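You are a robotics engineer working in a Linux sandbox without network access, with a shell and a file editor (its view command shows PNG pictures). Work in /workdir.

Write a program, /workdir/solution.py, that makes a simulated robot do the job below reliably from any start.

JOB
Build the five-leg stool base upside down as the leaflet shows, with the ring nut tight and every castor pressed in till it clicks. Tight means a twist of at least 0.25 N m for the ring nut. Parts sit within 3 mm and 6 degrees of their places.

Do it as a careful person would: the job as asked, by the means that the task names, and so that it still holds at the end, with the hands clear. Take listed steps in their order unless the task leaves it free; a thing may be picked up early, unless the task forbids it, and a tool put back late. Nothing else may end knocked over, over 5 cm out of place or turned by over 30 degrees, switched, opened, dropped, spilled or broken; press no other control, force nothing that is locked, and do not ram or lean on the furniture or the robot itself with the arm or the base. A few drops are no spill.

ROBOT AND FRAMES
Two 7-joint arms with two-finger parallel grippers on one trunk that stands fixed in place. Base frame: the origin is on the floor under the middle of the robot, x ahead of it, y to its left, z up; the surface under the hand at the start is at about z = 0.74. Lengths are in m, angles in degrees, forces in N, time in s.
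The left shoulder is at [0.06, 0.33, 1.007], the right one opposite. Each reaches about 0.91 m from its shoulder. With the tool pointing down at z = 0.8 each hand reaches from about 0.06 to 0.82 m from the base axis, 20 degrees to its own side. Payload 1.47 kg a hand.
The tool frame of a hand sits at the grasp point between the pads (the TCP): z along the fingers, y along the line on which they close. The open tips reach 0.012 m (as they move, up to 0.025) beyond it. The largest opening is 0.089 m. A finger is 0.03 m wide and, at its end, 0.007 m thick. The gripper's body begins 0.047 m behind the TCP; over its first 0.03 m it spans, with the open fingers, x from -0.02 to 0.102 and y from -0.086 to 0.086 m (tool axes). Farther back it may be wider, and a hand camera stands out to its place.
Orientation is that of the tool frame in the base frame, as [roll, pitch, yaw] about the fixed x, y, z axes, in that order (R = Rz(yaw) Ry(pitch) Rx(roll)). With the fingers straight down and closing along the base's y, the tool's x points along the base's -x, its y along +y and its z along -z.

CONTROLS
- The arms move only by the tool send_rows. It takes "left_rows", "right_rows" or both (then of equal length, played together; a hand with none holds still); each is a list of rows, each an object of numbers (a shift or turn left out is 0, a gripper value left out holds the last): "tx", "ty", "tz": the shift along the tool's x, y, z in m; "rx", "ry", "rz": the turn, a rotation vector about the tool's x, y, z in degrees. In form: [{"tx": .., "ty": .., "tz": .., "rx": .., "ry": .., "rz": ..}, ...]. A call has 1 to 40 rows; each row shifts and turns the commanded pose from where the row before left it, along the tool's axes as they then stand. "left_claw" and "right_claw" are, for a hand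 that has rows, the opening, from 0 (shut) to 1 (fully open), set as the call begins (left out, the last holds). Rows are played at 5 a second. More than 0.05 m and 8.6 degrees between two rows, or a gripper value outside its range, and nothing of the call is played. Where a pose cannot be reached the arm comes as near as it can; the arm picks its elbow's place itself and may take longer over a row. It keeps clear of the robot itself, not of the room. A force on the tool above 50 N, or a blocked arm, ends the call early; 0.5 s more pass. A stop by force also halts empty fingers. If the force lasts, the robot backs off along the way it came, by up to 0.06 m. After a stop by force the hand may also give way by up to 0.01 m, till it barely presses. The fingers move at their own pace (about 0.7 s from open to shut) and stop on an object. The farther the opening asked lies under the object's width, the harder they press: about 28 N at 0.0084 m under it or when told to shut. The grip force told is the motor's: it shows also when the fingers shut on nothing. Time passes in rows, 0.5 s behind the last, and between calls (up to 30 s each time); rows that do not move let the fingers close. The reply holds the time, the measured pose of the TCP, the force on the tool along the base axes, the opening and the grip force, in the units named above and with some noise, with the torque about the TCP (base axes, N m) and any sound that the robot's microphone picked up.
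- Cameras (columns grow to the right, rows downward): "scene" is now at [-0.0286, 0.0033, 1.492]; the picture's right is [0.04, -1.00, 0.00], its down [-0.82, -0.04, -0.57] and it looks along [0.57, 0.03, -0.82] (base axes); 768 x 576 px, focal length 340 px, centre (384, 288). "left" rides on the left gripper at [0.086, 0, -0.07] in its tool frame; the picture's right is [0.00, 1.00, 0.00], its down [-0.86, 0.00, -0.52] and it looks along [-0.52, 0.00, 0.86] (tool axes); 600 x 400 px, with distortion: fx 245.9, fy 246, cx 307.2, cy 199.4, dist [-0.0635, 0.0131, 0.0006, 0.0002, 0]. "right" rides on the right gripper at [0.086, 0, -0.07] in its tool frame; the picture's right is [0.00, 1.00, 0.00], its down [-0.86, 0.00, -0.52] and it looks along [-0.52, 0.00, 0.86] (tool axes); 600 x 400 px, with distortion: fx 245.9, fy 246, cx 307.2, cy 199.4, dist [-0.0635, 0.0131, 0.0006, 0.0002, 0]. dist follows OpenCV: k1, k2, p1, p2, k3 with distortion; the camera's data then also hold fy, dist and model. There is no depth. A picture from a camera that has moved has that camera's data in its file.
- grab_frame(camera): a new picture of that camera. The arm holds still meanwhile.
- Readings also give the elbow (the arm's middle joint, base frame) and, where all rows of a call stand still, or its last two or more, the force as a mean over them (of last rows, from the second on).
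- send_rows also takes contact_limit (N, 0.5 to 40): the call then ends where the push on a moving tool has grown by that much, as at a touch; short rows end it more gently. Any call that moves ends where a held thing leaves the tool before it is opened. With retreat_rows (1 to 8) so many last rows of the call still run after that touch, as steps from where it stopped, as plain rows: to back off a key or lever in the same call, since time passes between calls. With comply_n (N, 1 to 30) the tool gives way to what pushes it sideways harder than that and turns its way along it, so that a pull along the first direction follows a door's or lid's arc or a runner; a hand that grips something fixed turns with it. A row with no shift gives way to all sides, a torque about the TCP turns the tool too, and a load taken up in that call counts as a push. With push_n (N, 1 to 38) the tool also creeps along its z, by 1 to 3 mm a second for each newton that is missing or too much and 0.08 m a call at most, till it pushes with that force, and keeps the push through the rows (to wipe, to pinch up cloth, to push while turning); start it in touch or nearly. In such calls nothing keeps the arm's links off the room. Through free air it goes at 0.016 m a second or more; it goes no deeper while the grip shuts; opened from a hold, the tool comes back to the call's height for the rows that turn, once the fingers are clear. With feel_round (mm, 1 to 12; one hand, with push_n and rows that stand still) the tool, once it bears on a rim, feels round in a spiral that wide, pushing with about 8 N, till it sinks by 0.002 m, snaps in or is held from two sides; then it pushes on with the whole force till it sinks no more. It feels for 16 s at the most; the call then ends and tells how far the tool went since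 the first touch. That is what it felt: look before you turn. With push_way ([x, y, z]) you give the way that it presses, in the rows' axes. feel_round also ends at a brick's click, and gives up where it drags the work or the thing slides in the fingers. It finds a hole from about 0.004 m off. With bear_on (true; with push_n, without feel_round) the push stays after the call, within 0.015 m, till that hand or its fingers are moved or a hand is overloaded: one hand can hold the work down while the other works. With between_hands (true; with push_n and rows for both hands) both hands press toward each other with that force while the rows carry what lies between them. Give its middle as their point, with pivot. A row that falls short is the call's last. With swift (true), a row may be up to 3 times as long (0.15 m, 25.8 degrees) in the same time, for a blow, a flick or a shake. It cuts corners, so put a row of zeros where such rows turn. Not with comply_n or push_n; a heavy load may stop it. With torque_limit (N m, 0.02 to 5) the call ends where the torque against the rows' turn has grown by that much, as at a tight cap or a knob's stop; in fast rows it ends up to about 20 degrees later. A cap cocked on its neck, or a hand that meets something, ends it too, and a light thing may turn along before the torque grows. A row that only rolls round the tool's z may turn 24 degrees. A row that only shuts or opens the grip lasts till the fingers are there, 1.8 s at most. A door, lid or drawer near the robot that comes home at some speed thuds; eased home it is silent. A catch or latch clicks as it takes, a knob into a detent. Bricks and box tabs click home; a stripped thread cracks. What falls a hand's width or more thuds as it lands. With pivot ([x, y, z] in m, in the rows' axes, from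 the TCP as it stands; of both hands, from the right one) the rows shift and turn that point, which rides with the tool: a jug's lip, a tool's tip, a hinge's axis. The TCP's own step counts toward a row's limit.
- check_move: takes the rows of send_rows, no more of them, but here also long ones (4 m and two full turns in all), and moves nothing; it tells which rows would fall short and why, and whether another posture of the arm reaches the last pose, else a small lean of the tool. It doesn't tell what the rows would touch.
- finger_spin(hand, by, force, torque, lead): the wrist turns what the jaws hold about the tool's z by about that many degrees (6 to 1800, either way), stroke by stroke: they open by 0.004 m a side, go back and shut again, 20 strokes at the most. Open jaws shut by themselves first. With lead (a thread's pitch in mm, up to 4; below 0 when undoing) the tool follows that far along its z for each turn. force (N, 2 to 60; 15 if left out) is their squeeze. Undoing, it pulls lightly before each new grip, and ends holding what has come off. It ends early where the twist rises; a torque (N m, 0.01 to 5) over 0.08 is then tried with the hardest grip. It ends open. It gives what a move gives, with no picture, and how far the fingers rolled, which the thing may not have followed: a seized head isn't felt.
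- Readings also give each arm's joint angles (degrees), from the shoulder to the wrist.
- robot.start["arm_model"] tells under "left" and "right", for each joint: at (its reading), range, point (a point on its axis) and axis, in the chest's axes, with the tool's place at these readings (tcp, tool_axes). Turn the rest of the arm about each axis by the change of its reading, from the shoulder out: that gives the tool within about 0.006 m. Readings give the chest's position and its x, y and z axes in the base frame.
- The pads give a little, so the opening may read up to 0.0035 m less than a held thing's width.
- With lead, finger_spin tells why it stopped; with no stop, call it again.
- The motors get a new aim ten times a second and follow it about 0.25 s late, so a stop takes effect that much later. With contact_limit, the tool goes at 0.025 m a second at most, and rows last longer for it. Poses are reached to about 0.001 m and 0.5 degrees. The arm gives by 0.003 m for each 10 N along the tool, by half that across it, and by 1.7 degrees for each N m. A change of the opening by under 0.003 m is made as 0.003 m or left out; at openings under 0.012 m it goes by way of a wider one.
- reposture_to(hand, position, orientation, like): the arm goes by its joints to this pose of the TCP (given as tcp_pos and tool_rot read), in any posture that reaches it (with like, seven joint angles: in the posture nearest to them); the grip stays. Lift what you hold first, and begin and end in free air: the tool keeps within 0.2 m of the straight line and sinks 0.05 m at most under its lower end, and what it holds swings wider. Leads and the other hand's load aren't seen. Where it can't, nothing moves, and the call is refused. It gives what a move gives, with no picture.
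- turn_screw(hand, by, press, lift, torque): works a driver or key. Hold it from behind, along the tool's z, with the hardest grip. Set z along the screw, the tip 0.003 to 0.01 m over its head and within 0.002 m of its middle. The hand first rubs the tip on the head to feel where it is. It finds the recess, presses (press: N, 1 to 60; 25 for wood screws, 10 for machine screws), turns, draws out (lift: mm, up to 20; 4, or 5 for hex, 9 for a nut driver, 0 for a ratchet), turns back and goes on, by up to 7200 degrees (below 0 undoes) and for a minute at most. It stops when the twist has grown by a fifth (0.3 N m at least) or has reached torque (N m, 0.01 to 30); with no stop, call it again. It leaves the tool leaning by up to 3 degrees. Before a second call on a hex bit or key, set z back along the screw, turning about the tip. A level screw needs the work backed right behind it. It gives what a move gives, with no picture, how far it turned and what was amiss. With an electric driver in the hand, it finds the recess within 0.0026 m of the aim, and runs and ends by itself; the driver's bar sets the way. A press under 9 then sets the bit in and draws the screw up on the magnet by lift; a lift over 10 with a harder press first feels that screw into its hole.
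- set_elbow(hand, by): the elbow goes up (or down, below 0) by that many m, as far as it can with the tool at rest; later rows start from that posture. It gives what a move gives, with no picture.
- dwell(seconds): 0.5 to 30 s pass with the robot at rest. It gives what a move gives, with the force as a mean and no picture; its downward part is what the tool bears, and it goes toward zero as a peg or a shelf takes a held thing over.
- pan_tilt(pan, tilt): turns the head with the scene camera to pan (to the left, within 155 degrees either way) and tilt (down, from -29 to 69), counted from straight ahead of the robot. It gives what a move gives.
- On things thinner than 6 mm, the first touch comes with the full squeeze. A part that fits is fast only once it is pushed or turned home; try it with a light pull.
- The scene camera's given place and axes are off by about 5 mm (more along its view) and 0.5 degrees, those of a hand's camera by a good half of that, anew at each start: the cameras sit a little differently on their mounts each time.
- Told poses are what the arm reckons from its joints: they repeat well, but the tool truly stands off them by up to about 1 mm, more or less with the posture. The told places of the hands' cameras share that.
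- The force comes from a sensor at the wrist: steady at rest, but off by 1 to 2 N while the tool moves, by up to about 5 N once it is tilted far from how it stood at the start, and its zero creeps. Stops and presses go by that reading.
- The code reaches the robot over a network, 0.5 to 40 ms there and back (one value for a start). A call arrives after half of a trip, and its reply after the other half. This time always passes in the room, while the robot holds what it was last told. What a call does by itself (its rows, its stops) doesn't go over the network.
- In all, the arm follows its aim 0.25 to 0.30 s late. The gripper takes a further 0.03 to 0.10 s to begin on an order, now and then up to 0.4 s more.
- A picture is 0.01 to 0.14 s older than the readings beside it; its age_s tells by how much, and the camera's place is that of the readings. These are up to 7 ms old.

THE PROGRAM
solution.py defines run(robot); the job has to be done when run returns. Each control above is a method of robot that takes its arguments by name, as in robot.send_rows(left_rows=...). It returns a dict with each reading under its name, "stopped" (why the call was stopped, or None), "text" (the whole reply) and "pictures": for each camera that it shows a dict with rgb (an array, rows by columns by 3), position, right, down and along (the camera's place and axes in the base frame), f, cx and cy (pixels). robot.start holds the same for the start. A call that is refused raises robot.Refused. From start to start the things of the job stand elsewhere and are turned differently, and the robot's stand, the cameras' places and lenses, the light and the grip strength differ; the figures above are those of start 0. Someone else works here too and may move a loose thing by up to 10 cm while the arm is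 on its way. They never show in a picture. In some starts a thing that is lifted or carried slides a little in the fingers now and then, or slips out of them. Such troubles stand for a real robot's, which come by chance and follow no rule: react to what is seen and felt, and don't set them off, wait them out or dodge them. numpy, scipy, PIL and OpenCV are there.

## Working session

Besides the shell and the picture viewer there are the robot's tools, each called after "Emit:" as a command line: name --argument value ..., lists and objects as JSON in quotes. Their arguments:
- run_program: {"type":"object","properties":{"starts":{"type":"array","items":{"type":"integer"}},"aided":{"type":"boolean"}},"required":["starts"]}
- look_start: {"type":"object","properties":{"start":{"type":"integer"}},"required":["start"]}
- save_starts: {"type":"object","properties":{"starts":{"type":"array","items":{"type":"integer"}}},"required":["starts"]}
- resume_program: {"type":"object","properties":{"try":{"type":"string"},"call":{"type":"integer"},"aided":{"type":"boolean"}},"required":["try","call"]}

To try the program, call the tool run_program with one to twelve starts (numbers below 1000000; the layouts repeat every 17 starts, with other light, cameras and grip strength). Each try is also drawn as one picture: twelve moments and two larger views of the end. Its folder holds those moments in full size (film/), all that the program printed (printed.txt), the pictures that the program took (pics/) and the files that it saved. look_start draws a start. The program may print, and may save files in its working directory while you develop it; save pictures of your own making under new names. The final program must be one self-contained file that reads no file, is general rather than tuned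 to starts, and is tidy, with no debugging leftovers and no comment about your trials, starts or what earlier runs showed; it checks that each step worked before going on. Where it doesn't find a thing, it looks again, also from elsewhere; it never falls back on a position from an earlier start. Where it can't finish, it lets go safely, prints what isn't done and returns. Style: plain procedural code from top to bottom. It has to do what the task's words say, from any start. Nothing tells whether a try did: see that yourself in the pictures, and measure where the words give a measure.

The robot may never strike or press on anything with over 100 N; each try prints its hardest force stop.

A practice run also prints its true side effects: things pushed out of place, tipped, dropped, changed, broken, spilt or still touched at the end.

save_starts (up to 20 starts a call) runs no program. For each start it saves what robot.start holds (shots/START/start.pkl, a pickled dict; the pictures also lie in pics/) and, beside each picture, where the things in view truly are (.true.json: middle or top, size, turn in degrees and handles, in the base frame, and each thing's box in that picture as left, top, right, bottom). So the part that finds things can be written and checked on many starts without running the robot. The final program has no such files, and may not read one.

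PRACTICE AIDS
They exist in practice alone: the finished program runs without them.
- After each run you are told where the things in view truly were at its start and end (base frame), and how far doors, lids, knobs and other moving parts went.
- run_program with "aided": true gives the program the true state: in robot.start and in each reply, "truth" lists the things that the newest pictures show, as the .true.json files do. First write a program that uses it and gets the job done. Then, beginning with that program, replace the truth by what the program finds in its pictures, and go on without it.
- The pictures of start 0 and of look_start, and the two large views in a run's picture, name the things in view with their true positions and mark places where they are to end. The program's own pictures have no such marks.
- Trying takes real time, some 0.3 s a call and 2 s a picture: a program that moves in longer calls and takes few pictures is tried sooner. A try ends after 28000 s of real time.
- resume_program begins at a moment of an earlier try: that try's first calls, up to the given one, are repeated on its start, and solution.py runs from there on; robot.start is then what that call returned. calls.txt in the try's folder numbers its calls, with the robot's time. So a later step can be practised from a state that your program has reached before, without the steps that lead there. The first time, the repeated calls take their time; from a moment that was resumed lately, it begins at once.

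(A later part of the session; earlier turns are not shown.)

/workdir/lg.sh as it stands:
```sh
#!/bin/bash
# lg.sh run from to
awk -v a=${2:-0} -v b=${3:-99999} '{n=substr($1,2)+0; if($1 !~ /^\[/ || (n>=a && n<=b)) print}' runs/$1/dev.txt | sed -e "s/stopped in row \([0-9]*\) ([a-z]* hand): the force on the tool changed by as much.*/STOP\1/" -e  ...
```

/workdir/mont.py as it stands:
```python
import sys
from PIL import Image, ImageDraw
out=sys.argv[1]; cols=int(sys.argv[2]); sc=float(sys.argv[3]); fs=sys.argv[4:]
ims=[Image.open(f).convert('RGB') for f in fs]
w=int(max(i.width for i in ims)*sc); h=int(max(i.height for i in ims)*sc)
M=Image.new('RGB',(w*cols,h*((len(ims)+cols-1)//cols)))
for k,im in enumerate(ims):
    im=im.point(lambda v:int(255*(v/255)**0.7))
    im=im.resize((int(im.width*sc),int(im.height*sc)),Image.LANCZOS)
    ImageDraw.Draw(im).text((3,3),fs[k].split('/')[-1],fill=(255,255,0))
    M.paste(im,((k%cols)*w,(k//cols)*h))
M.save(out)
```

Emit:
run_program --starts '[34,35,36,37,38,43,46,48]'

```text
start 34: the program ran to its end; ended at 1110 s after 765 calls; force stops 0; side effects: none; picture: runs/020_start34/film.png
truly, at the start (base frame, m): slotted hub middle [0.444, 0.114, 0.777], turned 144.0 degrees; locking plate middle [0.575, -0.272, 0.768], turned -90.0 degrees; base leg middle [0.319, 0.511, 0.775], turned 80.0 degrees; socket insert middle [0.332, -0.368, 0.767], turned -10.0 degrees; base leg middle [0.405, 0.54, 0.775], turned 77.0 degrees; socket insert middle [0.378, -0.376, 0.767], turned -123.0 degrees; base leg middle [0.486, 0.489, 0.775], turned 71.0 degrees; socket insert middle [0.449, -0.367, 0.767], turned -149.0 degrees; base leg middle [0.569, 0.502, 0.775], turned 77.0 degrees; socket insert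 middle [0.726, -0.168, 0.755], turned 6.0 degrees; base leg middle [0.662, 0.48, 0.775], turned -107.0 degrees; socket insert middle [0.617, -0.363, 0.767], turned 46.0 degrees; ring nut middle [0.311, -0.277, 0.761], turned 162.0 degrees; grey castor middle [0.389, -0.53, 0.774], turned 49.0 degrees; grey castor middle [0.405, -0.428, 0.796], turned 0.0 degrees; grey castor middle [0.489, -0.428, 0.796], turned 0.0 degrees
truly, at the end (base frame, m): slotted hub middle [0.464, 0.052, 0.777], turned 89.0 degrees; locking plate middle [0.464, 0.052, 0.794], turned -128.0 degrees; base leg middle [0.578, -0.032, 0.763], turned -36.0 degrees; socket insert middle [0.389, -0.17, 0.771], turned 17.0 degrees; base leg middle [0.422, 0.189, 0.763], turned 107.0 degrees; socket insert middle [0.229, 0.056, 0.771], turned 59.0 degrees; base leg middle [0.418, -0.082, 0.763], turned -108.0 degrees; base leg middle [0.58, 0.134, 0.763], turned 35.0 degrees; socket insert middle [0.653, -0.087, 0.771], turned -125.0 degrees; base leg middle [0.322, 0.054, 0.763], turned 179.0 degrees; socket insert middle [0.656, 0.188, 0.771], turned -126.0 degrees; ring nut middle [0.464, 0.052, 0.811], turned -34.0 degrees; grey castor middle [0.383, -0.186, 0.805], turned -108.0 degrees; grey castor middle [0.212, 0.056, 0.805], turned 179.0 degrees; grey castor middle [0.67, 0.197, 0.805], turned 35.0 degrees; grey castor middle [0.391, 0.294, 0.805], turned 107.0 degrees
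Trouble: the leg did not go in.
Trouble: the insert does not lie in its place.
The stool base is built.

start 35: the program ran to its end; ended at 1278 s after 787 calls; force stops 0; side effects: none; picture: runs/020_start35/film.png
truly, at the start (base frame, m): slotted hub middle [0.469, 0.121, 0.777], turned 106.0 degrees; locking plate middle [0.565, -0.272, 0.768], turned -90.0 degrees; base leg middle [0.305, 0.474, 0.775], turned 64.0 degrees; socket insert middle [0.307, -0.358, 0.767], turned -90.0 degrees; base leg middle [0.403, 0.516, 0.775], turned 85.0 degrees; socket insert middle [0.365, -0.361, 0.767], turned 93.0 degrees; base leg middle [0.453, 0.433, 0.775], turned 89.0 degrees; socket insert middle [0.454, -0.363, 0.767], turned 111.0 degrees; base leg middle [0.569, 0.471, 0.775], turned -81.0 degrees; socket insert middle [0.547, -0.371, 0.767], turned -68.0 degrees; base leg middle [0.654, 0.496, 0.775], turned 85.0 degrees; socket insert middle [0.695, -0.19, 0.755], turned -134.0 degrees; ring nut middle [0.35, -0.162, 0.749], turned 53.0 degrees; grey castor middle [0.311, -0.428, 0.796], turned 0.0 degrees; grey castor middle [0.395, -0.428, 0.796], turned 0.0 degrees; grey castor middle [0.479, -0.428, 0.796], turned 0.0 degrees
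truly, at the end (base frame, m): slotted hub middle [0.503, 0.061, 0.777], turned 18.0 degrees; locking plate middle [0.504, 0.061, 0.794], turned 40.0 degrees; base leg middle [0.62, -0.02, 0.763], turned -34.0 degrees; socket insert middle [0.428, -0.163, 0.771], turned -109.0 degrees; base leg middle [0.619, 0.143, 0.763], turned 35.0 degrees; socket insert middle [0.269, 0.065, 0.771], turned 14.0 degrees; base leg middle [0.361, 0.063, 0.763], turned 178.0 degrees; socket insert middle [0.697, -0.072, 0.771], turned -19.0 degrees; base leg middle [0.461, 0.196, 0.763], turned 107.0 degrees; base leg middle [0.458, -0.074, 0.763], turned -109.0 degrees; socket insert middle [0.435, 0.285, 0.771], turned 2.0 degrees; ring nut middle [0.503, 0.061, 0.811], turned 142.0 degrees; grey castor middle [0.312, -0.428, 0.796], turned 0.0 degrees; grey castor middle [0.44, -0.36, 0.77], turned 3.0 degrees; grey castor middle [0.48, -0.431, 0.796], turned 0.0 degrees; grey castor middle [0.43, 0.301, 0.805], turned 107.0 degrees
Trouble: the insert does not lie in its place.
Trouble: the insert does not lie in its place.
Trouble: the castor did not go in.
Trouble: the castor did not go in.
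Trouble: there is no place for the castor.
Trouble: there is no place for the castor.
Trouble: there is no place for the castor.
Trouble: there is no place for the castor.
Trouble: there is no place for the castor.
Not done: the castor could not be fitted.

start 36: the program ran to its end; ended at 1268 s after 806 calls; force stops 0; side effects: none; picture: runs/020_start36/film.png
truly, at the start (base frame, m): slotted hub middle [0.457, 0.141, 0.777], turned -135.0 degrees; locking plate middle [0.575, -0.222, 0.768], turned -90.0 degrees; base leg middle [0.275, 0.572, 0.775], turned 67.0 degrees; socket insert middle [0.318, -0.288, 0.762], turned -55.0 degrees; base leg middle [0.372, 0.548, 0.775], turned 90.0 degrees; socket insert middle [0.401, -0.308, 0.767], turned -90.0 degrees; base leg middle [0.453, 0.588, 0.775], turned 87.0 degrees; socket insert middle [0.244, -0.319, 0.75], turned 80.0 degrees; base leg middle [0.54, 0.549, 0.775], turned 90.0 degrees; socket insert middle [0.579, -0.324, 0.767], turned -76.0 degrees; base leg middle [0.66, 0.408, 0.773], turned 66.0 degrees; socket insert middle [0.662, -0.116, 0.75], turned -175.0 degrees; ring nut middle [0.288, -0.161, 0.758], turned -163.0 degrees; grey castor middle [0.328, -0.343, 0.787], turned -83.0 degrees; grey castor middle [0.413, -0.371, 0.791], turned -87.0 degrees; grey castor middle [0.489, -0.378, 0.796], turned 0.0 degrees
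truly, at the end (base frame, m): slotted hub middle [0.475, 0.098, 0.777], turned -126.0 degrees; locking plate middle [0.475, 0.097, 0.794], turned 20.0 degrees; base leg middle [0.588, 0.014, 0.763], turned -36.0 degrees; socket insert middle [0.24, 0.099, 0.771], turned -180.0 degrees; base leg middle [0.332, 0.099, 0.763], turned -180.0 degrees; socket insert middle [0.402, 0.321, 0.771], turned -131.0 degrees; base leg middle [0.59, 0.182, 0.763], turned 36.0 degrees; socket insert middle [0.404, -0.125, 0.771], turned 60.0 degrees; base leg middle [0.431, 0.233, 0.763], turned 108.0 degrees; socket insert middle [0.666, 0.236, 0.771], turned 83.0 degrees; base leg middle [0.431, -0.037, 0.763], turned -107.0 degrees; socket insert middle [0.663, -0.041, 0.771], turned 70.0 degrees; ring nut middle [0.475, 0.098, 0.811], turned -36.0 degrees; grey castor middle [0.328, -0.343, 0.787], turned -83.0 degrees; grey castor middle [0.679, 0.246, 0.805], turned 36.0 degrees; grey castor middle [0.407, 0.537, 0.769], turned 15.0 degrees
Trouble: the leg did not go in.
Trouble: the insert does not lie in its place.
Trouble: the castor did not click.
Trouble: there is no place for the castor.
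Trouble: there is no place for the castor.
Trouble: there is no place for the castor.
Trouble: there is no place for the castor.
Trouble: there is no place for the castor.
Trouble: there is no place for the castor.
Not done: the castor could not be fitted.

start 37: the program ran to its end; ended at 2142 s after 1112 calls; force stops 0; side effects: none; picture: runs/020_start37/film.png
truly, at the start (base frame, m): slotted hub middle [0.643, 0.039, 0.777], turned -60.0 degrees; locking plate middle [0.675, -0.272, 0.768], turned -90.0 degrees; base leg middle [0.394, 0.509, 0.775], turned 84.0 degrees; socket insert middle [0.417, -0.358, 0.767], turned -90.0 degrees; base leg middle [0.51, 0.5, 0.775], turned 94.0 degrees; socket insert middle [0.501, -0.358, 0.767], turned -90.0 degrees; base leg middle [0.594, 0.506, 0.775], turned 94.0 degrees; socket insert middle [0.585, -0.358, 0.767], turned -90.0 degrees; base leg middle [0.678, 0.511, 0.775], turned 94.0 degrees; socket insert middle [0.777, -0.161, 0.755], turned -152.0 degrees; base leg middle [0.8, 0.435, 0.775], turned 54.0 degrees; socket insert middle [0.732, -0.366, 0.767], turned 85.0 degrees; ring nut middle [0.545, -0.202, 0.759], turned -41.0 degrees; grey castor middle [0.464, -0.521, 0.774], turned 148.0 degrees; grey castor middle [0.505, -0.428, 0.796], turned 0.0 degrees; grey castor middle [0.589, -0.428, 0.796], turned 0.0 degrees
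truly, at the end (base frame, m): slotted hub middle [0.558, 0.053, 0.777], turned -64.0 degrees; locking plate middle [0.558, 0.053, 0.794], turned 146.0 degrees; base leg middle [0.418, 0.075, 0.763], turned 171.0 degrees; socket insert middle [0.326, 0.09, 0.771], turned 111.0 degrees; base leg middle [0.491, -0.072, 0.763], turned -118.0 degrees; socket insert middle [0.72, -0.117, 0.771], turned 134.0 degrees; base leg middle [0.537, 0.195, 0.763], turned 98.0 degrees; base leg middle [0.685, 0.117, 0.763], turned 27.0 degrees; socket insert middle [0.447, -0.154, 0.771], turned 0.0 degrees; base leg middle [0.656, -0.049, 0.763], turned -47.0 degrees; socket insert middle [0.524, 0.287, 0.771], turned 128.0 degrees; ring nut middle [0.558, 0.053, 0.811], turned 122.0 degrees; grey castor middle [0.464, -0.521, 0.774], turned 148.0 degrees; grey castor middle [0.447, -0.267, 0.786], turned 30.0 degrees; grey castor middle [0.783, 0.166, 0.805], turned 27.0 degrees; grey castor middle [0.522, 0.303, 0.805], turned 99.0 degrees
Trouble: the insert does not lie in its place.
Trouble: the castor did not go in.
Trouble: the right hand met something.
Trouble: the right hand met something.
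Trouble: the right hand met something.
Trouble: the castor cannot be brought to its place.
Trouble: the castor cannot be brought to its place.
Trouble: the castor cannot be brought to its place.
Not done: the castor could not be fitted.

start 38: the program ran to its end; ended at 2644 s after 1322 calls; force stops 0; side effects: none; picture: runs/020_start38/film.png
truly, at the start (base frame, m): slotted hub middle [0.571, 0.071, 0.777], turned 35.0 degrees; locking plate middle [0.562, -0.268, 0.768], turned -87.0 degrees; base leg middle [0.32, 0.5, 0.775], turned 90.0 degrees; socket insert middle [0.308, -0.365, 0.767], turned -88.0 degrees; base leg middle [0.404, 0.5, 0.775], turned 90.0 degrees; socket insert middle [0.513, -0.386, 0.767], turned 133.0 degrees; base leg middle [0.488, 0.5, 0.775], turned 90.0 degrees; socket insert middle [0.445, -0.376, 0.767], turned 118.0 degrees; base leg middle [0.57, 0.524, 0.775], turned 90.0 degrees; socket insert middle [0.56, -0.355, 0.767], turned -88.0 degrees; base leg middle [0.715, 0.36, 0.763], turned 83.0 degrees; socket insert middle [0.687, -0.149, 0.75], turned -7.0 degrees; ring nut middle [0.382, -0.15, 0.749], turned -73.0 degrees; grey castor middle [0.315, -0.435, 0.796], turned 3.0 degrees; grey castor middle [0.399, -0.431, 0.796], turned 3.0 degrees; grey castor middle [0.478, -0.441, 0.791], turned 78.0 degrees
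truly, at the end (base frame, m): slotted hub middle [0.477, 0.06, 0.777], turned -115.0 degrees; locking plate middle [0.478, 0.06, 0.794], turned 162.0 degrees; base leg middle [0.339, 0.031, 0.763], turned -168.0 degrees; socket insert middle [0.45, -0.172, 0.771], turned -109.0 degrees; base leg middle [0.407, 0.183, 0.763], turned 120.0 degrees; socket insert middle [0.691, -0.036, 0.771], turned -133.0 degrees; base leg middle [0.606, 0.002, 0.763], turned -24.0 degrees; socket insert middle [0.635, 0.236, 0.771], turned -76.0 degrees; base leg middle [0.461, -0.08, 0.763], turned -97.0 degrees; socket insert middle [0.361, 0.264, 0.771], turned 119.0 degrees; base leg middle [0.573, 0.166, 0.763], turned 48.0 degrees; socket insert middle [0.248, 0.01, 0.771], turned -153.0 degrees; ring nut middle [0.477, 0.06, 0.811], turned 150.0 degrees; grey castor middle [0.315, -0.435, 0.796], turned 3.0 degrees; grey castor middle [0.364, -0.068, 0.774], turned -120.0 degrees; grey castor middle [0.478, -0.441, 0.791], turned 78.0 degrees
Trouble: the left hand met something.
Trouble: the left hand met something.
Trouble: the insert does not lie in its place.
Trouble: a castor is not to be found.
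Trouble: the castor cannot be brought to its place.
Trouble: the castor cannot be brought to its place.
Trouble: the castor cannot be brought to its place.
Trouble: the castor cannot be brought to its place.
Trouble: the castor cannot be brought to its place.
Trouble: the castor cannot be brought to its place.
Not done: the castor could not be fitted.

start 43: the program ran to its end; ended at 1284 s after 780 calls; force stops 0; side effects: none; picture: runs/020_start43/film.png
truly, at the start (base frame, m): slotted hub middle [0.558, 0.021, 0.777], turned 157.0 degrees; locking plate middle [0.544, -0.275, 0.768], turned -91.0 degrees; base leg middle [0.28, 0.503, 0.775], turned 116.0 degrees; socket insert middle [0.285, -0.357, 0.767], turned -91.0 degrees; base leg middle [0.382, 0.498, 0.775], turned 91.0 degrees; socket insert middle [0.369, -0.358, 0.767], turned -91.0 degrees; base leg middle [0.348, 0.353, 0.763], turned 1.0 degrees; socket insert middle [0.453, -0.36, 0.767], turned -91.0 degrees; base leg middle [0.521, 0.516, 0.775], turned 107.0 degrees; socket insert middle [0.554, -0.365, 0.767], turned 163.0 degrees; base leg middle [0.692, 0.323, 0.756], turned -3.0 degrees; socket insert middle [0.664, -0.239, 0.767], turned 96.0 degrees; ring nut middle [0.324, -0.261, 0.761], turned -24.0 degrees; grey castor middle [0.288, -0.427, 0.796], turned -1.0 degrees; grey castor middle [0.372, -0.428, 0.796], turned -1.0 degrees; grey castor middle [0.456, -0.43, 0.796], turned -1.0 degrees
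truly, at the end (base frame, m): slotted hub middle [0.474, 0.051, 0.777], turned 17.0 degrees; locking plate middle [0.475, 0.051, 0.794], turned 101.0 degrees; base leg middle [0.592, 0.131, 0.763], turned 34.0 degrees; socket insert middle [0.401, -0.173, 0.771], turned -109.0 degrees; base leg middle [0.333, 0.051, 0.763], turned -180.0 degrees; socket insert middle [0.24, 0.05, 0.771], turned -77.0 degrees; base leg middle [0.432, 0.187, 0.763], turned 107.0 degrees; base leg middle [0.43, -0.084, 0.763], turned -108.0 degrees; socket insert middle [0.404, 0.276, 0.771], turned 167.0 degrees; base leg middle [0.589, -0.033, 0.763], turned -36.0 degrees; socket insert middle [0.664, -0.089, 0.771], turned 107.0 degrees; ring nut middle [0.474, 0.051, 0.811], turned -143.0 degrees; grey castor middle [0.288, -0.427, 0.796], turned -1.0 degrees; grey castor middle [0.435, -0.377, 0.781], turned -120.0 degrees; grey castor middle [0.682, 0.193, 0.805], turned 36.0 degrees; grey castor middle [0.539, -0.45, 0.791], turned 68.0 degrees
Trouble: the left hand met something.
Trouble: the insert does not lie in its place.
Trouble: the castor did not go in.
Trouble: the castor did not go in.
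Trouble: the castor did not go in.
Trouble: there is no place for the castor.
Trouble: there is no place for the castor.
Trouble: there is no place for the castor.
Trouble: there is no place for the castor.
Trouble: there is no place for the castor.
Not done: the castor could not be fitted.

start 46: the program ran to its end; ended at 1236 s after 829 calls; force stops 0; side effects: none; picture: runs/020_start46/film.png
truly, at the start (base frame, m): slotted hub middle [0.689, 0.089, 0.777], turned -21.0 degrees; locking plate middle [0.725, -0.322, 0.768], turned -90.0 degrees; base leg middle [0.456, 0.454, 0.775], turned 91.0 degrees; socket insert middle [0.596, -0.415, 0.767], turned -104.0 degrees; base leg middle [0.529, 0.276, 0.77], turned 88.0 degrees; socket insert middle [0.526, -0.404, 0.767], turned -22.0 degrees; base leg middle [0.596, 0.367, 0.775], turned 90.0 degrees; socket insert middle [0.635, -0.408, 0.767], turned -90.0 degrees; base leg middle [0.708, 0.459, 0.775], turned 91.0 degrees; socket insert middle [0.799, -0.425, 0.767], turned 92.0 degrees; base leg middle [0.845, 0.477, 0.773], turned -71.0 degrees; socket insert middle [0.805, -0.231, 0.755], turned 18.0 degrees; ring nut middle [0.433, -0.393, 0.761], turned -162.0 degrees; grey castor middle [0.455, -0.569, 0.768], turned -49.0 degrees; grey castor middle [0.55, -0.484, 0.791], turned 87.0 degrees; grey castor middle [0.639, -0.478, 0.796], turned 0.0 degrees
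truly, at the end (base frame, m): slotted hub middle [0.579, 0.009, 0.777], turned 165.0 degrees; locking plate middle [0.579, 0.01, 0.794], turned 140.0 degrees; base leg middle [0.541, -0.128, 0.763], turned -105.0 degrees; socket insert middle [0.892, -0.166, 0.755], turned 175.0 degrees; base leg middle [0.529, 0.143, 0.763], turned 110.0 degrees; socket insert middle [0.764, 0.155, 0.771], turned -112.0 degrees; base leg middle [0.691, 0.097, 0.763], turned 38.0 degrees; socket insert middle [0.635, -0.408, 0.767], turned -90.0 degrees; base leg middle [0.437, 0.005, 0.763], turned -179.0 degrees; socket insert middle [0.799, -0.425, 0.767], turned 92.0 degrees; base leg middle [0.696, -0.071, 0.763], turned -35.0 degrees; socket insert middle [0.805, -0.231, 0.755], turned 18.0 degrees; ring nut middle [0.579, 0.009, 0.811], turned 114.0 degrees; grey castor middle [0.455, -0.569, 0.768], turned -49.0 degrees; grey castor middle [0.55, -0.484, 0.791], turned 87.0 degrees; grey castor middle [0.639, -0.478, 0.796], turned 0.0 degrees
Trouble: the leg slipped out.
Trouble: the insert does not lie in its place.
Trouble: the insert does not lie in its place.
Trouble: the right arm was stopped on its way.
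Trouble: the insert was not gripped well.
Trouble: a insert is not to be found.
Trouble: a insert is not to be found.
Trouble: a insert is not to be found.
Not done: the insert could not be fitted.

start 48: the program ran to its end; ended at 1289 s after 849 calls; force stops 0; side effects: none; picture: runs/020_start48/film.png
truly, at the start (base frame, m): slotted hub middle [0.675, 0.069, 0.777], turned -118.0 degrees; locking plate middle [0.707, -0.22, 0.768], turned -87.0 degrees; base leg middle [0.418, 0.469, 0.775], turned 108.0 degrees; socket insert middle [0.453, -0.319, 0.767], turned -87.0 degrees; base leg middle [0.542, 0.523, 0.775], turned 95.0 degrees; socket insert middle [0.537, -0.315, 0.767], turned -87.0 degrees; base leg middle [0.619, 0.484, 0.775], turned 98.0 degrees; socket insert middle [0.586, -0.32, 0.767], turned 145.0 degrees; base leg middle [0.705, 0.463, 0.775], turned 79.0 degrees; socket insert middle [0.818, -0.177, 0.767], turned 154.0 degrees; base leg middle [0.84, 0.498, 0.773], turned 123.0 degrees; socket insert middle [0.729, -0.307, 0.767], turned 127.0 degrees; ring nut middle [0.552, -0.155, 0.758], turned 124.0 degrees; grey castor middle [0.483, -0.484, 0.779], turned 105.0 degrees; grey castor middle [0.545, -0.385, 0.796], turned 3.0 degrees; grey castor middle [0.629, -0.38, 0.796], turned 3.0 degrees
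truly, at the end (base frame, m): slotted hub middle [0.564, 0.099, 0.777], turned 54.0 degrees; locking plate middle [0.565, 0.098, 0.794], turned -96.0 degrees; base leg middle [0.45, 0.182, 0.763], turned 144.0 degrees; socket insert middle [0.453, -0.319, 0.767], turned -87.0 degrees; base leg middle [0.608, -0.036, 0.763], turned -72.0 degrees; socket insert middle [0.799, 0.1, 0.771], turned 64.0 degrees; base leg middle [0.608, 0.234, 0.763], turned 72.0 degrees; socket insert middle [0.586, -0.32, 0.767], turned 145.0 degrees; base leg middle [0.45, 0.016, 0.763], turned -144.0 degrees; socket insert middle [0.818, -0.177, 0.767], turned 154.0 degrees; base leg middle [0.706, 0.099, 0.763], turned 0.0 degrees; socket insert middle [0.637, 0.322, 0.771], turned 62.0 degrees; ring nut middle [0.564, 0.099, 0.811], turned -5.0 degrees; grey castor middle [0.483, -0.484, 0.779], turned 105.0 degrees; grey castor middle [0.545, -0.385, 0.796], turned 3.0 degrees; grey castor middle [0.629, -0.38, 0.796], turned 3.0 degrees
Trouble: the insert does not lie in its place.
Trouble: the insert is not where it was.
Trouble: the insert is out of reach.
Trouble: the insert is out of reach.
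Trouble: the insert is out of reach.
Trouble: the insert is out of reach.
Trouble: the insert is out of reach.
Not done: the insert could not be fitted.
```

```bash
cd /workdir; grep -h END runs/020_*/dev.txt; grep -n -E "FAILED|RECOVER" runs/020_start34/dev.txt | cut -c1-100; ./lg.sh 020_start34 0 175 170 | grep -v "^\[[0-9]* t[0-9]*\] *$" | tail -n +12
```

```text
[765 t1110] END real 1785 cpu 140
[787 t1278] END real 2183 cpu 184
[806 t1268] END real 2001 cpu 170
[1112 t2142] END real 3551 cpu 657
[1322 t2644] END real 4623 cpu 967
[780 t1284] END real 2115 cpu 197
[829 t1236] END real 2025 cpu 196
[849 t1289] END real 1933 cpu 236
93:[247 t357] FAILED fit_leg the leg did not go in
94:[247 t357] RECOVER leg real 509 cpu 59
203:[463 t692] FAILED fit_insert the insert does not lie in its place
204:[463 t692] RECOVER insert real 993 cpu 79
[131 t160]  insert [331.7 -367 772]/0.57F [727.2 -168 762.5]/0.57F [449.3 -366.6 772.1]/0.61F [617.8 -363 772.1]/0.59F [377.9 -375.2 772]/0.59F
[131 t160]  castor [405.9 -427.3 809]/0.56F [574.2 -427.8 808.9]/0.54F [658.8 -427.9 809.8]/0.51F [490.4 -427 810.5]/0.50F [395 -522.9 766.7]/0.44
[131 t160] SET_HUB hub real 259 cpu 45
[131 t160]  grip left hub [388 123.2 740.2] [0 0 1] fit cost 0.0 lean 0 w 38
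[136 t194]  see hub True [np.float64(0.58)] [-0.5 -0.9 0 0 0 0.1]
[138 t198]  left {cl: 5} F [0.4 -0.1 0.3] w 50.8 z 817.2 Tz 0.01 
[139 t200]  gripped True w 37.4
[142 t204]  put [468 50 740] [0 0 1] lean 0 cost 0.0 
[144 t205]  held hub [np.float64(0.55)] 0.55 [-0.4 -0.9 -1.3 0.2 0.2 -0.4] w 37.4
[146 t209]  left {cl: 3} F [0.8 -0.6 -9.2] w 37.4 z 817.1 Tz -0.01 STOP10
[150 t212]  see hub True [np.float64(0.59)] [0.2 -0.3 0 0 0 0]
[150 t212] FIT_LEG leg real 333 cpu 49
[150 t212]  grip left leg [545.5 396.4 752.1] [0 0 1] fit cost 0.0 lean 0 w 34
[154 t219]  see leg True [np.float64(0.67)] [-1.1 -0.8 0 0 0 0.1]
[156 t223]  left {cl: 5} F [0.1 -0.4 0] w 46.4 z 793.3 Tz 0.01 
[157 t224]  gripped True w 34.6
[160 t228]  line_up hub [496.5 70.3 740] lean 0 cost 0.0
[162 t229]  held leg [np.float64(0.55)] 0.55 [-1.2 -0.5 -0.5 -0.7 -0.4 -0.3] w 34.6
[162 t229]  see hub True [np.float64(0.66)] [-0.8 -0.5 0 0 0 0.1]
[165 t231]  held leg [np.float64(0.56)] 0.56 [-0.9 -0.6 -0.7 -0.9 -0.3 -0.3] w 34.6
[165 t231]  see hub True [np.float64(0.59)] [-0.1 -0.1 0 0 0 0]
[165 t231]  offset [0.4 0.1 43.2]
[166 t234]  left {cl: 5 cn: 2} F [0.2 -0.1 0.9] w 34.6 z 781.8 Tz 0.05 STOP13
[166 t234]  lowered [0.2 -0.2 1.4]
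[170 t238]  height leg 1.6 [np.float64(0.7) np.float64(0.7) np.float64(0.69)] 0.71
[170 t238] FIT_LEG leg real 362 cpu 51
[170 t238]  grip left leg [451.1 385.6 752] [0 0 1] fit cost 0.0 lean 0 w 34
[174 t245]  see leg True [np.float64(0.67)] [0.1 -0.2 0 0 0 0]
```

```bash
cd /workdir; sed -i 's/round(r\[.share.\],2)/round(float(r["share"]),2)/; s/\[round(f\[.share.\],2) for f/[round(float(f["share"]),2) for f/' dev_common.py; sed -i 's#| cut -c1-#| sed -E "s/np.float64\\(([^)]*)\\)/\\1/g; s/^\\[([0-9]+) t[0-9]+\\] */\\1 /; s/ real [0-9]+ cpu [0-9]+//; s/([ \\[-])0\\./\\1./g" | cut -c1-#' lg.sh; ./lg.sh 020_start34 228 290 170; echo; ./lg.sh 020_start34 440 500 170
```

```text
230 POSTURE off by 8 left [25.5 .3 0 137.7 0 42 -46.5] [17.2 .2 8.4 137.8 -.1 41.9 -46.4]
230 line_up hub [458.6 82.5 740.1] lean 0 cost .0
232 held leg [.57] .57 [-.7 -.3 -.6 0 -.5 -.3] w 34.6
232 see hub True [.62] [-1 -.8 0 0 0 0]
235 held leg [.56] .56 [.1 -1 -1.6 .6 .3 -.3] w 34.6
235 see hub True [.56] [.3 -.1 0 0 0 0]
238 held leg [.57] .57 [1.3 -.8 -5 .7 3.7 -.4] w 34.6
238 see hub True [.56] [-.3 0 0 0 0 0]
241 held leg [.58] .58 [2.8 -.2 -10.4 0 9.2 -.3] w 34.6
241 see hub True [.58] [0 .1 0 0 0 0]
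242 offset [.3 -.6 44.3]
243 left {cl: 5 cn: 2} F [.2 .2 -1.5] w 34.6 z 826.0 Tz .0 STOP3
244 left {push_n: 8 feel_round: 4 push_way: [.16 0 .99]} F [-.1 .6 .2] w 34.6 z 817.3 Tz .01 the left tool went since the first touch: [-.0035 .0038 -.0074] | stopped in 
245 left {cl: 7 cn: 2} F [.2 0 -1] w 33.8 z 817.4 Tz -.01 STOP3
246 left {push_n: 8 feel_round: 4 push_way: [.13 -.01 .99]} F [-.3 -1.9 6.9] w 33.8 z 809.0 Tz .03 the left tool went since the first touch: [-.0033 .0019 -.0048]
247 left {cl: 7 cn: 2} F [-.1 -.2 .8] w 33.8 z 809.1 Tz .05 STOP2
247 lowered [-5.5 3.2 27.2]
247 FAILED fit_leg the leg did not go in
247 RECOVER leg
248 left {cl: 15} F [.2 -.2 -1.5] w 33.8 z 858.8 Tz .0 
248 FIND_STOOL
258 see hub True [.66] [-3.9 3.6 0 0 0 -1.3]
259 put [609 220 740] [0 0 1] lean 9 cost .0 
261 held leg [.11] .59 [6.6 1.1 -22.9 -.1 20.3 .2] w 33.8
263 left {cl: 3} F [.3 -.2 .7] w 33.8 z 786.2 Tz .0 STOP11
267 see leg True [.65] [-.4 -.4 0 0 0 .1]
267 FIT_LEG leg
267 grip left leg [608.6 219.6 740] [0 0 1] fit cost .0 lean 0 w 34
272 see leg True [.67] [.3 -.3 0 0 0 0]
274 left {cl: 5} F [.4 .1 0] w 45.4 z 781.3 Tz .01 
275 gripped True w 33.8
278 POSTURE off by 10 left [25.1 -.3 0 138.7 0 41.7 -48.1] [14.8 -.1 10.3 138.3 .4 42.1 -48.5]
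278 line_up hub [454.5 85.5 740.2] lean 0 cost .0
280 held leg [.55] .55 [-.6 .1 -.9 0 -.1 0] w 33.8
280 see hub True [.62] [-1 -2.3 0 0 0 0]
283 held leg [.57] .57 [-.2 -.4 -.7 .5 0 0] w 33.8
283 see hub True [.59] [-.1 -.1 0 0 0 0]
286 held leg [.58] .58 [-.2 -.2 -.6 .5 -.1 0] w 33.8
286 see hub True [.6] [.1 -.2 0 0 0 0]
286 offset [-.4 -.2 43.3]
287 left {cl: 5 cn: 2} F [-.1 .3 -.2] w 33.8 z 781.2 Tz .01 STOP13
287 lowered [.2 .1 .3]

440 see insert True [.7] [-.6 .3 0 0 0 0]
442 right {cl: 5} F [-.2 0 .4] w 34.9 z 796.4 Tz .02 
443 gripped True w 23.8
447 line_up leg [658.3 187.5 764.5] lean 30 cost .0
449 held insert [.52] .52 [1.3 -.2 .2 0 -.7 0] w 23.8
449 see leg True [.49] [-1.9 -.5 0 0 0 .3]
452 held insert [.56] .56 [1.2 -.3 -.1 -.1 -.6 -.1] w 23.8
452 see leg True [.49] [-.5 -.3 0 0 0 0]
455 held insert [.57] .57 [1.1 0 .1 0 -.6 0] w 23.8
455 see leg True [.53] [.3 .1 0 0 0 0]
458 held insert [.56] .56 [1 -.1 -.2 .1 -.9 .1] w 23.8
458 see leg True [.52] [-.2 0 0 0 0 -.1]
458 offset [.4 .3 22.3]
459 right {cl: 5 cn: 2} F [.3 .6 .3] w 23.8 z 808.4 Tz -.03 
459 lowered [-.3 -.5 .3]
463 height insert 8.8 [.48 .48 .48] .76
463 FAILED fit_insert the insert does not lie in its place
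463 RECOVER insert
465 FIND_STOOL
475 see hub True [.6] [-.1 -.1 -.1 0 0 .1]
475 HUNT insert
486 found insert .73 [-.5 -1.4 -8.6 .2 -.1 0] True
486 FIT_INSERT insert
486 FIT_INSERT insert
486 grip right insert [449.3 -366.6 752] [0 0 1] fit cost .0 lean 0 w 23
491 see insert True [.6] [-.1 .3 0 0 0 0]
493 right {cl: 5} F [-.3 0 .5] w 35.3 z 798.6 Tz .0 
494 gripped True w 23.8
497 line_up leg [393.9 278 765.3] lean 0 cost .0
499 held insert [.48] .48 [-.7 .5 -2.2 -.7 0 0] w 23.0
499 see leg True [.55] [-.1 -2.6 0 0 0 -.3]
```

```bash
cd /workdir; for s in 34 35 36 37 38 43 46 48; do echo "== $s"; ./lg.sh 020_start$s | grep -E "height|lowered" | awk '/lowered/{printf "%s ", $NF} /height/{printf "%s:%s(%s) | ", substr($3,1,1),$4,$NF}'; echo; done
```

```text
== 34
1.4] l:1.6(.71) | 1.6] l:1.6(.63) | .8] l:-.8(.66) | 27.2] .3] l:-1.3(.68) | 1.7] l:1.2(.7) | 2.2] p:1.9(.62) | 2.2] n:1.9(.62) | n:1.1(.56) | .3] i:8.8(.76) | -1.2] i:1.3(.67) | .1] i:1.4(.76) | 0] i:1.5(.72) | -.6] i:.6(.79) | 2.5] 2.8] 1.7] 2.6] 2.7] 
== 35
1] l:-1.0(.71) | 1.2] l:-.9(.63) | 1.1] l:-1.0(.7) | .8] l:-.3(.71) | 1.7] l:.5(.68) | 1.3] p:1.8(.64) | -.9] n:.9(.54) | n:.7(.56) | .4] i:6.8(.75) | -.2] i:6.8(.77) | -.5] i:1.9(.74) | .6] i:.9(.71) | .3] i:.8(.8) | 1.6] 2.3] 19.1] 20.1] 
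== 36
.9] l:-.2(.32) | .9] l:1.3(.74) | 1.8] l:-.6(.68) | .7] l:-1.3(.68) | 24.5] 1.1] l:.7(.53) | 1.5] p:2.1(.67) | .2] n:.7(.52) | n:.8(.54) | 4.2] i:8.4(.72) | -.2] i:3.9(.73) | .6] i:1.2(.76) | -.2] i:.8(.77) | -.3] i:1.4(.78) | 1.8] .1] 
== 37
1.9] l:-.8(.69) | 1.1] l:.4(.64) | 1] l:-1.5(.52) | .9] l:-1.6(.68) | .5] l:1.4(.38) | 1.8] p:2.3(.62) | .6] n:.6(.52) | n:.6(.52) | -.5] i:1.7(.77) | .1] i:4.9(.72) | .2] i:2.8(.69) | .4] i:1.2(.65) | -3.2] i:.8(.77) | 1.7] 2.2] 6.5] 
== 38
1.5] l:1.1(.7) | .6] l:-.9(.71) | .5] l:-1.0(.64) | .3] l:-1.1(.69) | 1.1] l:.0(.65) | 2.2] p:2.4(.67) | .7] n:1.9(.61) | n:.9(.56) | .6] i:8.6(.76) | -.6] i:2.0(.77) | -.7] i:1.3(.73) | .3] i:.9(.78) | -.2] i:2.1(.76) | 
== 43
1.5] l:1.1(.7) | .9] l:-1.5(.68) | .9] l:.8(.69) | .8] l:-1.1(.32) | .9] l:.7(.72) | 1.7] p:1.8(.65) | .7] n:1.6(.59) | n:.9(.58) | .2] i:9.1(.75) | -.4] i:2.4(.76) | .2] i:2.3(.73) | .8] i:.2(.72) | .2] i:.9(.77) | 20.7] 1.6] 19.8] 7.3] 
== 46
.7] l:-.6(.32) | 1.1] l:-1.1(.71) | .9] l:-.2(.71) | 1.1] l:-.4(.69) | 0] l:.7(.71) | 1.8] p:1.8(.66) | -.3] n:1.0(.62) | n:1.1(.58) | .3] i:3.6(.73) | .1] i:4.9(.71) | -.4] i:4.7(.72) | 
== 48
2.2] l:.7(.64) | 1.2] l:.4(.71) | 1.2] l:-.9(.68) | 1.1] l:.2(.69) | .6] l:.9(.69) | 1.8] p:2.3(.65) | 1.3] n:1.5(.54) | n:1.1(.54) | .1] i:1.7(.76) | -.5] i:5.6(.7) | 
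```

```bash
cd /workdir; ./lg.sh 020_start35 590 790 200 | awk '/FIT_CASTOR/{f=1} f'
```

```text
601 FIT_CASTOR castor
601 grip right castor [376.9 -429.7 754.1] [.6 0 .8] fit cost .5 lean 39 w 48
606 see castor True [.6] [-.1 .6 0 0 0 .2]
608 right {cl: 5} F [-1.2 0 .2] w 59.2 z 817.6 Tz .0 
609 gripped True w 48.0
613 line_up leg [692.4 -79.7 763.6] lean 0 cost .0
615 held castor [.55] .55 [3.4 0 -1.7 -.8 1.8 -.1] w 48.0
615 see leg True [.6] [1.5 3 0 0 0 -1]
618 held castor [.52] .52 [2.9 -.2 -1.7 -.9 1.3 -.2] w 48.0
618 see leg True [.58] [-1.6 -2.1 0 0 0 .9]
621 held castor [.52] .52 [3.5 0 -1 -.9 1.9 -.2] w 48.0
621 see leg True [.58] [1.4 1.5 0 0 0 -.6]
621 offset [0 -.2 59.4]
623 right {cl: 5 cn: 2} F [-.8 -.1 .5] w 48.0 z 852.6 Tz .0 STOP6
624 right {push_n: 8 feel_round: 4 push_way: [.03 .02 1]} F [-.8 .2 6.9] w 48.0 z 851.9 Tz -.01 the right tool went since the first touch: [-.0007 .0001 -.0005]
625 right {cl: 7 cn: 2} F [-.8 -.6 1.8] w 48.0 z 852.3 Tz -.01 STOP3
626 right {push_n: 8 feel_round: 4 push_way: [.03 .03 1]} F [-1.3 .6 7.2] w 48.0 z 851.5 Tz -.01 the right tool went since the first touch: [.0004 -.0001 -.0005]
627 right {cl: 7 cn: 2} F [-.7 -.6 1.5] w 48.0 z 851.8 Tz -.01 STOP3
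627 lowered [1.2 1.9 19.1]
627 FAILED fit_castor the castor did not go in
627 RECOVER castor
628 right {cl: 15} F [-.7 -.2 -.6] w 48.0 z 900.4 Tz -.01 
628 FIND_STOOL
638 see hub True [.61] [.1 .2 0 0 0 -.1]
639 put [543.2 -133.3 740] [0 0 1] lean 2 cost 3.0 
641 held castor [.48] .48 [4.9 .5 -1.8 -.3 2.6 -.1] w 48.0
643 right {cl: 3} F [-.5 -.2 .4] w 48.0 z 811.4 Tz .0 STOP10
645 HUNT castor
655 found castor .31 [72.5 108.1 63.8 117 -93.6 15.5] False
655 FIT_CASTOR castor
655 grip right castor [615.7 -25.2 803.8] [.5 -.2 -.9] fetch cost 3.2 lean 18 w 56
659 see castor True [.51] [-3.5 -2.8 14.8 15.3 2.9 5.2]
661 right {cl: 5} F [-.8 -.3 .2] w 66.0 z 778.4 Tz -.03 
662 gripped True w 50.4
665 put [526.2 -73.6 787.6] [.8 0 -.6] lean 9 cost 18.2 
667 held castor [.24] .36 [-1.5 8.2 -2.9 .1 -.1 8.1] w 48.8
669 right {cl: 3} F [-.3 -.1 0] w 48.4 z 778.9 Tz .01 STOP9
671 HUNT castor
680 found castor .42 [-7.8 23.6 -43.1 -33.2 -21.2 -2.4] False
680 grip right castor [518.4 -50 744.5] [1 0 0] carry cost 1.0 lean 15 w 48
684 see castor True [.61] [-.6 -.8 1.3 -1.8 .8 -.1]
686 right {cl: 5} F [-.8 -.3 0] w 60.4 z 772.4 Tz -.04 
687 gripped True w 48.0
690 REFUSED reposture_to it found no way there; nothing moved
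692 line_up leg [693.4 -81.9 763.6] lean 75 cost 4.5
694 held castor [.53] .53 [1.4 .7 -1.2 -.7 -1.3 .1] w 48.0
694 see leg False [.27] [0 0 0 0 0 0]
695 REFUSED reposture_to it found no way there; nothing moved
702 see leg True [.42] [-1.3 .9 0 0 0 2.5]
706 held castor [.53] .53 [.7 1.6 -1.5 -.5 -1.8 -.2] w 48.0
706 see leg True [.37] [3.5 -1.5 0 0 0 -.6]
709 held castor [.54] .54 [.9 1 -1.6 -.5 -1.9 -.2] w 48.0
709 see leg True [.5] [-4.4 2.3 0 0 0 .5]
712 held castor [.54] .54 [.9 1.1 -1.5 -.5 -1.8 -.2] w 48.0
712 see leg True [.49] [.6 -.7 0 0 0 .1]
713 offset [-.1 .5 60.2]
715 right {cl: 5 cn: 2} F [-1.8 -.3 1.9] w 48.0 z 844.0 Tz -.3 STOP5
716 right {push_n: 8 feel_round: 4 push_way: [-.97 .01 .23]} F [-2 -2.3 8.7] w 48.0 z 843.3 Tz -.27 the right tool went since the first touch: [-.0006 .0003 -.0006]
717 right {cl: 7 cn: 2} F [-1.9 -.9 1.9] w 48.0 z 843.4 Tz -.31 STOP3
718 right {push_n: 8 feel_round: 4 push_way: [-.98 0 .22]} F [-2.9 -2 8.5] w 48.0 z 843.2 Tz -.26 the right tool went since the first touch: [.0004 .0008 -.0003]
719 right {cl: 7 cn: 2} F [-1.8 -.6 2.4] w 48.0 z 843.1 Tz -.28 STOP3
719 lowered [2 2.1 20.1]
719 FAILED fit_castor the castor did not go in
719 RECOVER castor
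720 right {cl: 15} F [-1.8 -.1 0] w 48.0 z 892.8 Tz -.27 
720 FIND_STOOL
730 see hub True [.61] [.1 .4 0 0 0 1.1]
730 FAILED recover there is no place for the castor
730 RECOVER castor
733 right {cl: 15} F [-.4 -.3 -1.1] w 48.0 z 1170.1 Tz -.02 
733 FIND_STOOL
743 see hub True [.62] [-.2 -.1 0 0 0 -.1]
743 FAILED recover there is no place for the castor
743 RECOVER castor
746 right {cl: 15} F [-.1 -.1 -1.3] w 48.0 z 1170.0 Tz -.02 
746 FIND_STOOL
756 see hub True [.62] [.1 .1 0 0 0 0]
756 FAILED recover there is no place for the castor
756 RECOVER castor
759 right {cl: 15} F [-.2 0 -1.4] w 48.0 z 1169.9 Tz -.03 
759 FIND_STOOL
769 see hub True [.63] [0 -.1 0 0 0 0]
769 FAILED recover there is no place for the castor
769 RECOVER castor
772 right {cl: 15} F [-.1 -.1 -1.7] w 48.0 z 1169.8 Tz -.03 
772 FIND_STOOL
782 see hub True [.63] [.1 .1 0 0 0 0]
782 FAILED recover there is no place for the castor
782 GIVE_UP
783 right {cl: 4} F [-.2 -.5 -1.1] w 48.0 z 807.7 Tz -.03 STOP31
787 END
```

```bash
cd /workdir; ls runs/020_start35/o06[0-3]*; python mont.py v/a.png 2 1 runs/020_start35/o0621held.jpg runs/020_start35/o0621see.jpg runs/020_start35/o0712held.jpg runs/020_start35/o0712see.jpg; ./lg.sh 020_start43 560 740 200 | awk '/FIT_CASTOR/{f=1} f' | grep -v -E "see hub|FIND_STOOL"; cat exp4.py | head -60
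```

```text
runs/020_start35/o0606see.jpg
runs/020_start35/o0615held.jpg
runs/020_start35/o0615see.jpg
runs/020_start35/o0618held.jpg
runs/020_start35/o0618see.jpg
runs/020_start35/o0621held.jpg
runs/020_start35/o0621see.jpg
runs/020_start35/o0632see.jpg
581 FIT_CASTOR castor
581 grip right castor [526.1 -99.5 753.7] [1 0 -.1] carry cost 1.2 lean 49 w 48
585 see castor True [.52] [-.4 -.4 4.3 1.7 .9 .3]
587 right {cl: 5} F [1 -.2 .6] w 59.1 z 772.2 Tz .12 
588 gripped True w 47.9
592 line_up leg [668.6 186.8 763.7] lean 45 cost 5.5
594 held castor [.47] .47 [-6 -.3 2.4 .6 -4.5 -.1] w 47.9
594 see leg True [.46] [-1.4 -3.8 0 0 0 .7]
597 held castor [.49] .49 [-1 -.1 .3 .4 .9 -.3] w 47.9
597 see leg True [.53] [.4 .1 0 0 0 0]
600 held castor [.49] .49 [-1.5 -.3 .3 .5 .7 -.3] w 47.9
600 see leg True [.54] [.4 .1 0 0 0 -.1]
603 held castor [.5] .5 [-1.2 -.2 .5 .4 .7 -.4] w 47.9
603 see leg True [.54] [-.2 -.1 0 0 0 0]
604 offset [.1 .8 60]
606 right {cl: 5 cn: 2} F [.8 0 .8] w 47.9 z 831.1 Tz .05 
606 lowered [.6 -.4 1.6]
608 SWIVEL castor
608 grip left castor [666.4 185 765.2] [0 0 1] fit cost .0 lean 0 w 48
613 see castor True [.55] [1.1 -1.3 0 0 0 -.4]
615 left {cl: 5} F [-.1 -.4 -.1] w 60.5 z 835.9 Tz .0 
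616 gripped True w 47.9
618 left {cl: 30} F [-.3 -.6 .8] w 47.9 z 834.6 Tz .02 heard: snap | STOP13
620 FIT_CASTOR castor
620 grip right castor [353.9 -429.2 753.5] [.6 0 .8] fit cost .8 lean 53 w 48
625 see castor True [.53] [.3 .8 0 0 0 .9]
627 right {cl: 5} F [1 .2 .4] w 59.1 z 815.8 Tz .01 
628 gripped True w 47.9
632 line_up leg [404.4 276.9 763.6] lean 15 cost .0
634 held castor [.49] .49 [1.4 1.4 -2.2 -.3 .9 -.6] w 47.9
634 see leg True [.45] [3.5 -1.8 0 0 0 .5]
637 held castor [.51] .51 [1.1 1.1 -2.3 -.3 .5 -.5] w 47.9
637 see leg True [.46] [-.2 .3 0 0 0 0]
640 held castor [.5] .5 [1 1.2 -2.5 -.2 .4 -.5] w 47.9
640 see leg True [.47] [.3 -.4 0 0 0 0]
643 held castor [.51] .51 [1.2 1.2 -2.3 -.3 .5 -.6] w 47.9
643 see leg True [.5] [.3 .1 0 0 0 .2]
644 offset [.3 -.3 59.4]
646 right {cl: 5 cn: 2} F [.7 -.7 .9] w 47.9 z 852.1 Tz .04 STOP5
647 right {push_n: 8 feel_round: 4 push_way: [-.24 .01 .97]} F [-.2 6.2 8.8] w 47.9 z 851.0 Tz .06 the right tool went since the first touch: [-.0018 -.0037 -.0009]
648 right {cl: 7 cn: 2} F [1 .3 1] w 47.9 z 851.3 Tz .06 STOP3
649 right {push_n: 8 feel_round: 4 push_way: [-.27 -.01 .96]} F [-.5 -.5 8.6] w 47.9 z 850.9 Tz .05 the right tool went since the first touch: [-.0002 .0002 -.0004]
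650 right {cl: 7 cn: 2} F [.3 .1 1.6] w 47.9 z 851.1 Tz .06 STOP3
650 lowered [-.5 -1.8 19.8]
650 FAILED fit_castor the castor did not go in
650 RECOVER castor
651 right {cl: 15} F [.7 -.2 -.6] w 47.9 z 900.2 Tz .05 
662 put [481 -140 746.9] [-.8 0 .6] lean 38 cost .0 
664 held castor [.48] .48 [1.5 -.1 -3.1 .3 .8 -.4] w 47.9
666 right {cl: 3} F [1.1 0 .5] w 47.9 z 782.9 Tz .02 STOP10
668 HUNT castor
678 found castor .47 [-.1 -1.9 7.2 171.2 1.7 50] False
678 FIT_CASTOR castor
678 grip right castor [481 -141.9 754] [1 0 -.1] carry cost 1.0 lean 21 w 48
682 see castor True [.58] [4.9 .8 -10.2 1.9 -12 .1]
684 right {cl: 5} F [.7 0 .1] w 59.1 z 774.7 Tz .03 
685 gripped True w 47.9
689 line_up leg [403.5 277.2 763.6] lean 75 cost 6.2
691 held castor [.53] .53 [-1.2 1.5 -1.7 0 -1.8 -.9] w 47.9
691 see leg False [.21] [0 0 0 0 0 0]
697 see leg True [.41] [2.6 -2 0 0 0 .6]
698 REFUSED reposture_to it found no way there; nothing moved
703 held castor [.54] .54 [-1.9 1.9 -1.8 .1 -1.9 -.9] w 47.9
703 see leg False [.17] [0 0 0 0 0 0]
706 held castor [.55] .55 [-1.7 2.1 -1.4 .1 -1.8 -1.1] w 47.9
706 see leg False [.16] [0 0 0 0 0 0]
706 offset [0 .2 60.2]
708 right {cl: 5 cn: 2} F [1.1 -.5 .8] w 47.9 z 853.1 Tz .15 STOP4
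709 right {push_n: 8 feel_round: 4 push_way: [-.98 .01 .22]} F [3 1.2 7.6] w 47.9 z 852.7 Tz .13 the right tool went since the first touch: [.007 -.0058 -.0001]
710 right {cl: 7 cn: 2} F [1.1 -.6 1.5] w 47.9 z 852.9 Tz .19 STOP3
711 right {push_n: 8 feel_round: 4 push_way: [-.98 0 .21]} F [1.3 -.8 .8] w 47.9 z 833.2 Tz .17 the right tool went since the first touch: [.0015 -.0045 -.0194] | stopped in row 5 (right hand): it san
712 right {cl: 7 cn: 2} F [1.1 -.9 1.2] w 47.9 z 833.2 Tz .2 STOP3
712 lowered [10.1 -7.1 7.3]
712 FAILED fit_castor the castor did not go in
712 RECOVER castor
713 right {cl: 15} F [1 -.4 -.6] w 47.9 z 883.0 Tz .18 
723 FAILED recover there is no place for the castor
723 RECOVER castor
726 right {cl: 15} F [.7 -.1 -.8] w 47.9 z 1169.3 Tz .03 
736 FAILED recover there is no place for the castor
736 RECOVER castor
739 right {cl: 15} F [.7 -.2 -.8] w 47.9 z 1169.2 Tz .03 
exec(open('/workdir/exp3.py').read())
def trace(hand,n,step,most=38):
    out=[]
    for j in range(n):
        T=tool(hand); d=T[:3,:3].T@[0,0,-step]
        play(hand,[dict(tx=d[0],ty=d[1],tz=d[2])]+[{}]*2); F=reading(hand,'contact_force')
        out.append((r1(tool(hand)[2,3]),r1(F,1))+((ROBOT['now']['heard'],) if ROBOT['now'].get('heard') else ()))
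        if abs(F[2])>most: break
    dlog('trace',out)
def over(hand,g,leg,ins,seat,h):
    part=ROBOT['held'][hand]; a0=inverse(g['pose'])
    travel(hand,shift(z=h)@leg['pose']@seat@inverse(part['in_hand']))
    v=look(hand); part['pose']=tool(hand)@a0
    f=refit(part,[v],(1.5,1.5,1,1.5,1.5,1),(12,6,3,2.5)); part['pose']=f['pose']; part['in_hand']=inverse(tool(hand))@f['pose']
    cam=inverse(camera_of(v)); ins['pose']=leg['pose']@shift(.2024,0,.0157)
    x,sh,n=align([(v,'leg',[ins,part]),(v,'insert',[leg,part])],lambda x:[cam@shift(*x)@leg['pose'],cam@shift(*x)@ins['pose']],[.002,.002,.0003],(12,6,3,2.5))
    leg['pose']=shift(*x)@leg['pose']; ins['pose']=shift(*x)@ins['pose']; dlog('over',r1(x),sh,f['share'],six(inverse(a0)@part['in_hand'])); shot(v,[part,ins,leg],'over')
    glide(hand,shift(z=.03)@leg['pose']@seat@inverse(part['in_hand']))
def run(robot):
    restore(robot,'/workdir/runs/013_start1/ck_inserts.pkl'); hand='right'; legs=parts('leg')
    order=[legs[4],legs[0],legs[3]]; glide(hand,shift(0.08,0,0.1)@tool(hand)); park(hand)
    for n,(cas,leg) in enumerate(zip(sorted(parts('castor'),key=lambda p:-p['pose'][0,3]),order)):
        seat=shift(0.2024,0,0.0237)@turn(Z,(-90,180,0)[n]); ins=min(parts('insert'),key=lambda p:length(p['pose'][:3,3]-(leg['pose']@seat)[:3,3]))
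        GRASPS['castor']=[g for g in castor_grasps() if n or abs(g['pose'][0,2])>.1]
        hand,g=take(cas,shift(z=.005)@leg['pose']@seat[None],('right',)); over(hand,g,leg,ins,seat,.06)
        glide(hand,shift(z=-0.04)@tool(hand),step=0.003,contact_limit=3); dlog('to go',left_to_go(hand,leg,seat))
        if n==0:
            trace(hand,34,0.0015); dlog('to go',left_to_go(hand,leg,seat),list(ROBOT['now'].keys()))
            glide(hand,shift(z=.012)@tool(hand),contact_limit=40); dlog(r1(tool(hand)[2,3]),reading(hand,'contact_force'))
            let_go(hand,g); cas['pose']=leg['pose']@seat
            glide(hand,cas['pose']@g['pose'],contact_limit=6); play(hand,[{}]*3,0)
            for k in range(4):
                play(hand,[{'rz':5}]*2+[{}]*2,pivot=apply(inverse(tool(hand)),cas['pose'][None,:3,3])[0].tolist(),torque_limit=.3); dlog('swivel',heading_of(tool(hand)[:3,0]),reading(hand,'wrist_torque'),reading(hand,'contact_force'))
            let_go(hand,g)
        elif n==1:
            glide(hand,shift(z=-0.02)@tool(hand),step=0.003,contact_limit=8,comply_n=2); dlog('to go',left_to_go(hand,leg,seat))
            let_go(hand,g); dlog('rel',six(inverse(leg['pose']@seat)@cas['pose']))
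            set_opening(hand,0.016); T=downward(apply(leg['pose']@seat,np.array([[.012,0,.084+.03+tip_reach(.016)]]))[0],heading_of(tool(hand)[:3,0])); glide(hand,T)
            glide(hand,shift(z=-0.05)@tool(hand),step=0.004,contact_limit=35); dlog('pressed',r1(tool(hand)[2,3]-tip_reach(.016)))
            glide(hand,shift(z=0.07)@tool(hand))
        else:
            glide(hand,shift(z=-0.045)@tool(hand),step=0.003,contact_limit=35,comply_n=3); dlog('to go',left_to_go(hand,leg,seat)); let_go(hand,g)
    checkpoint('castors')
```

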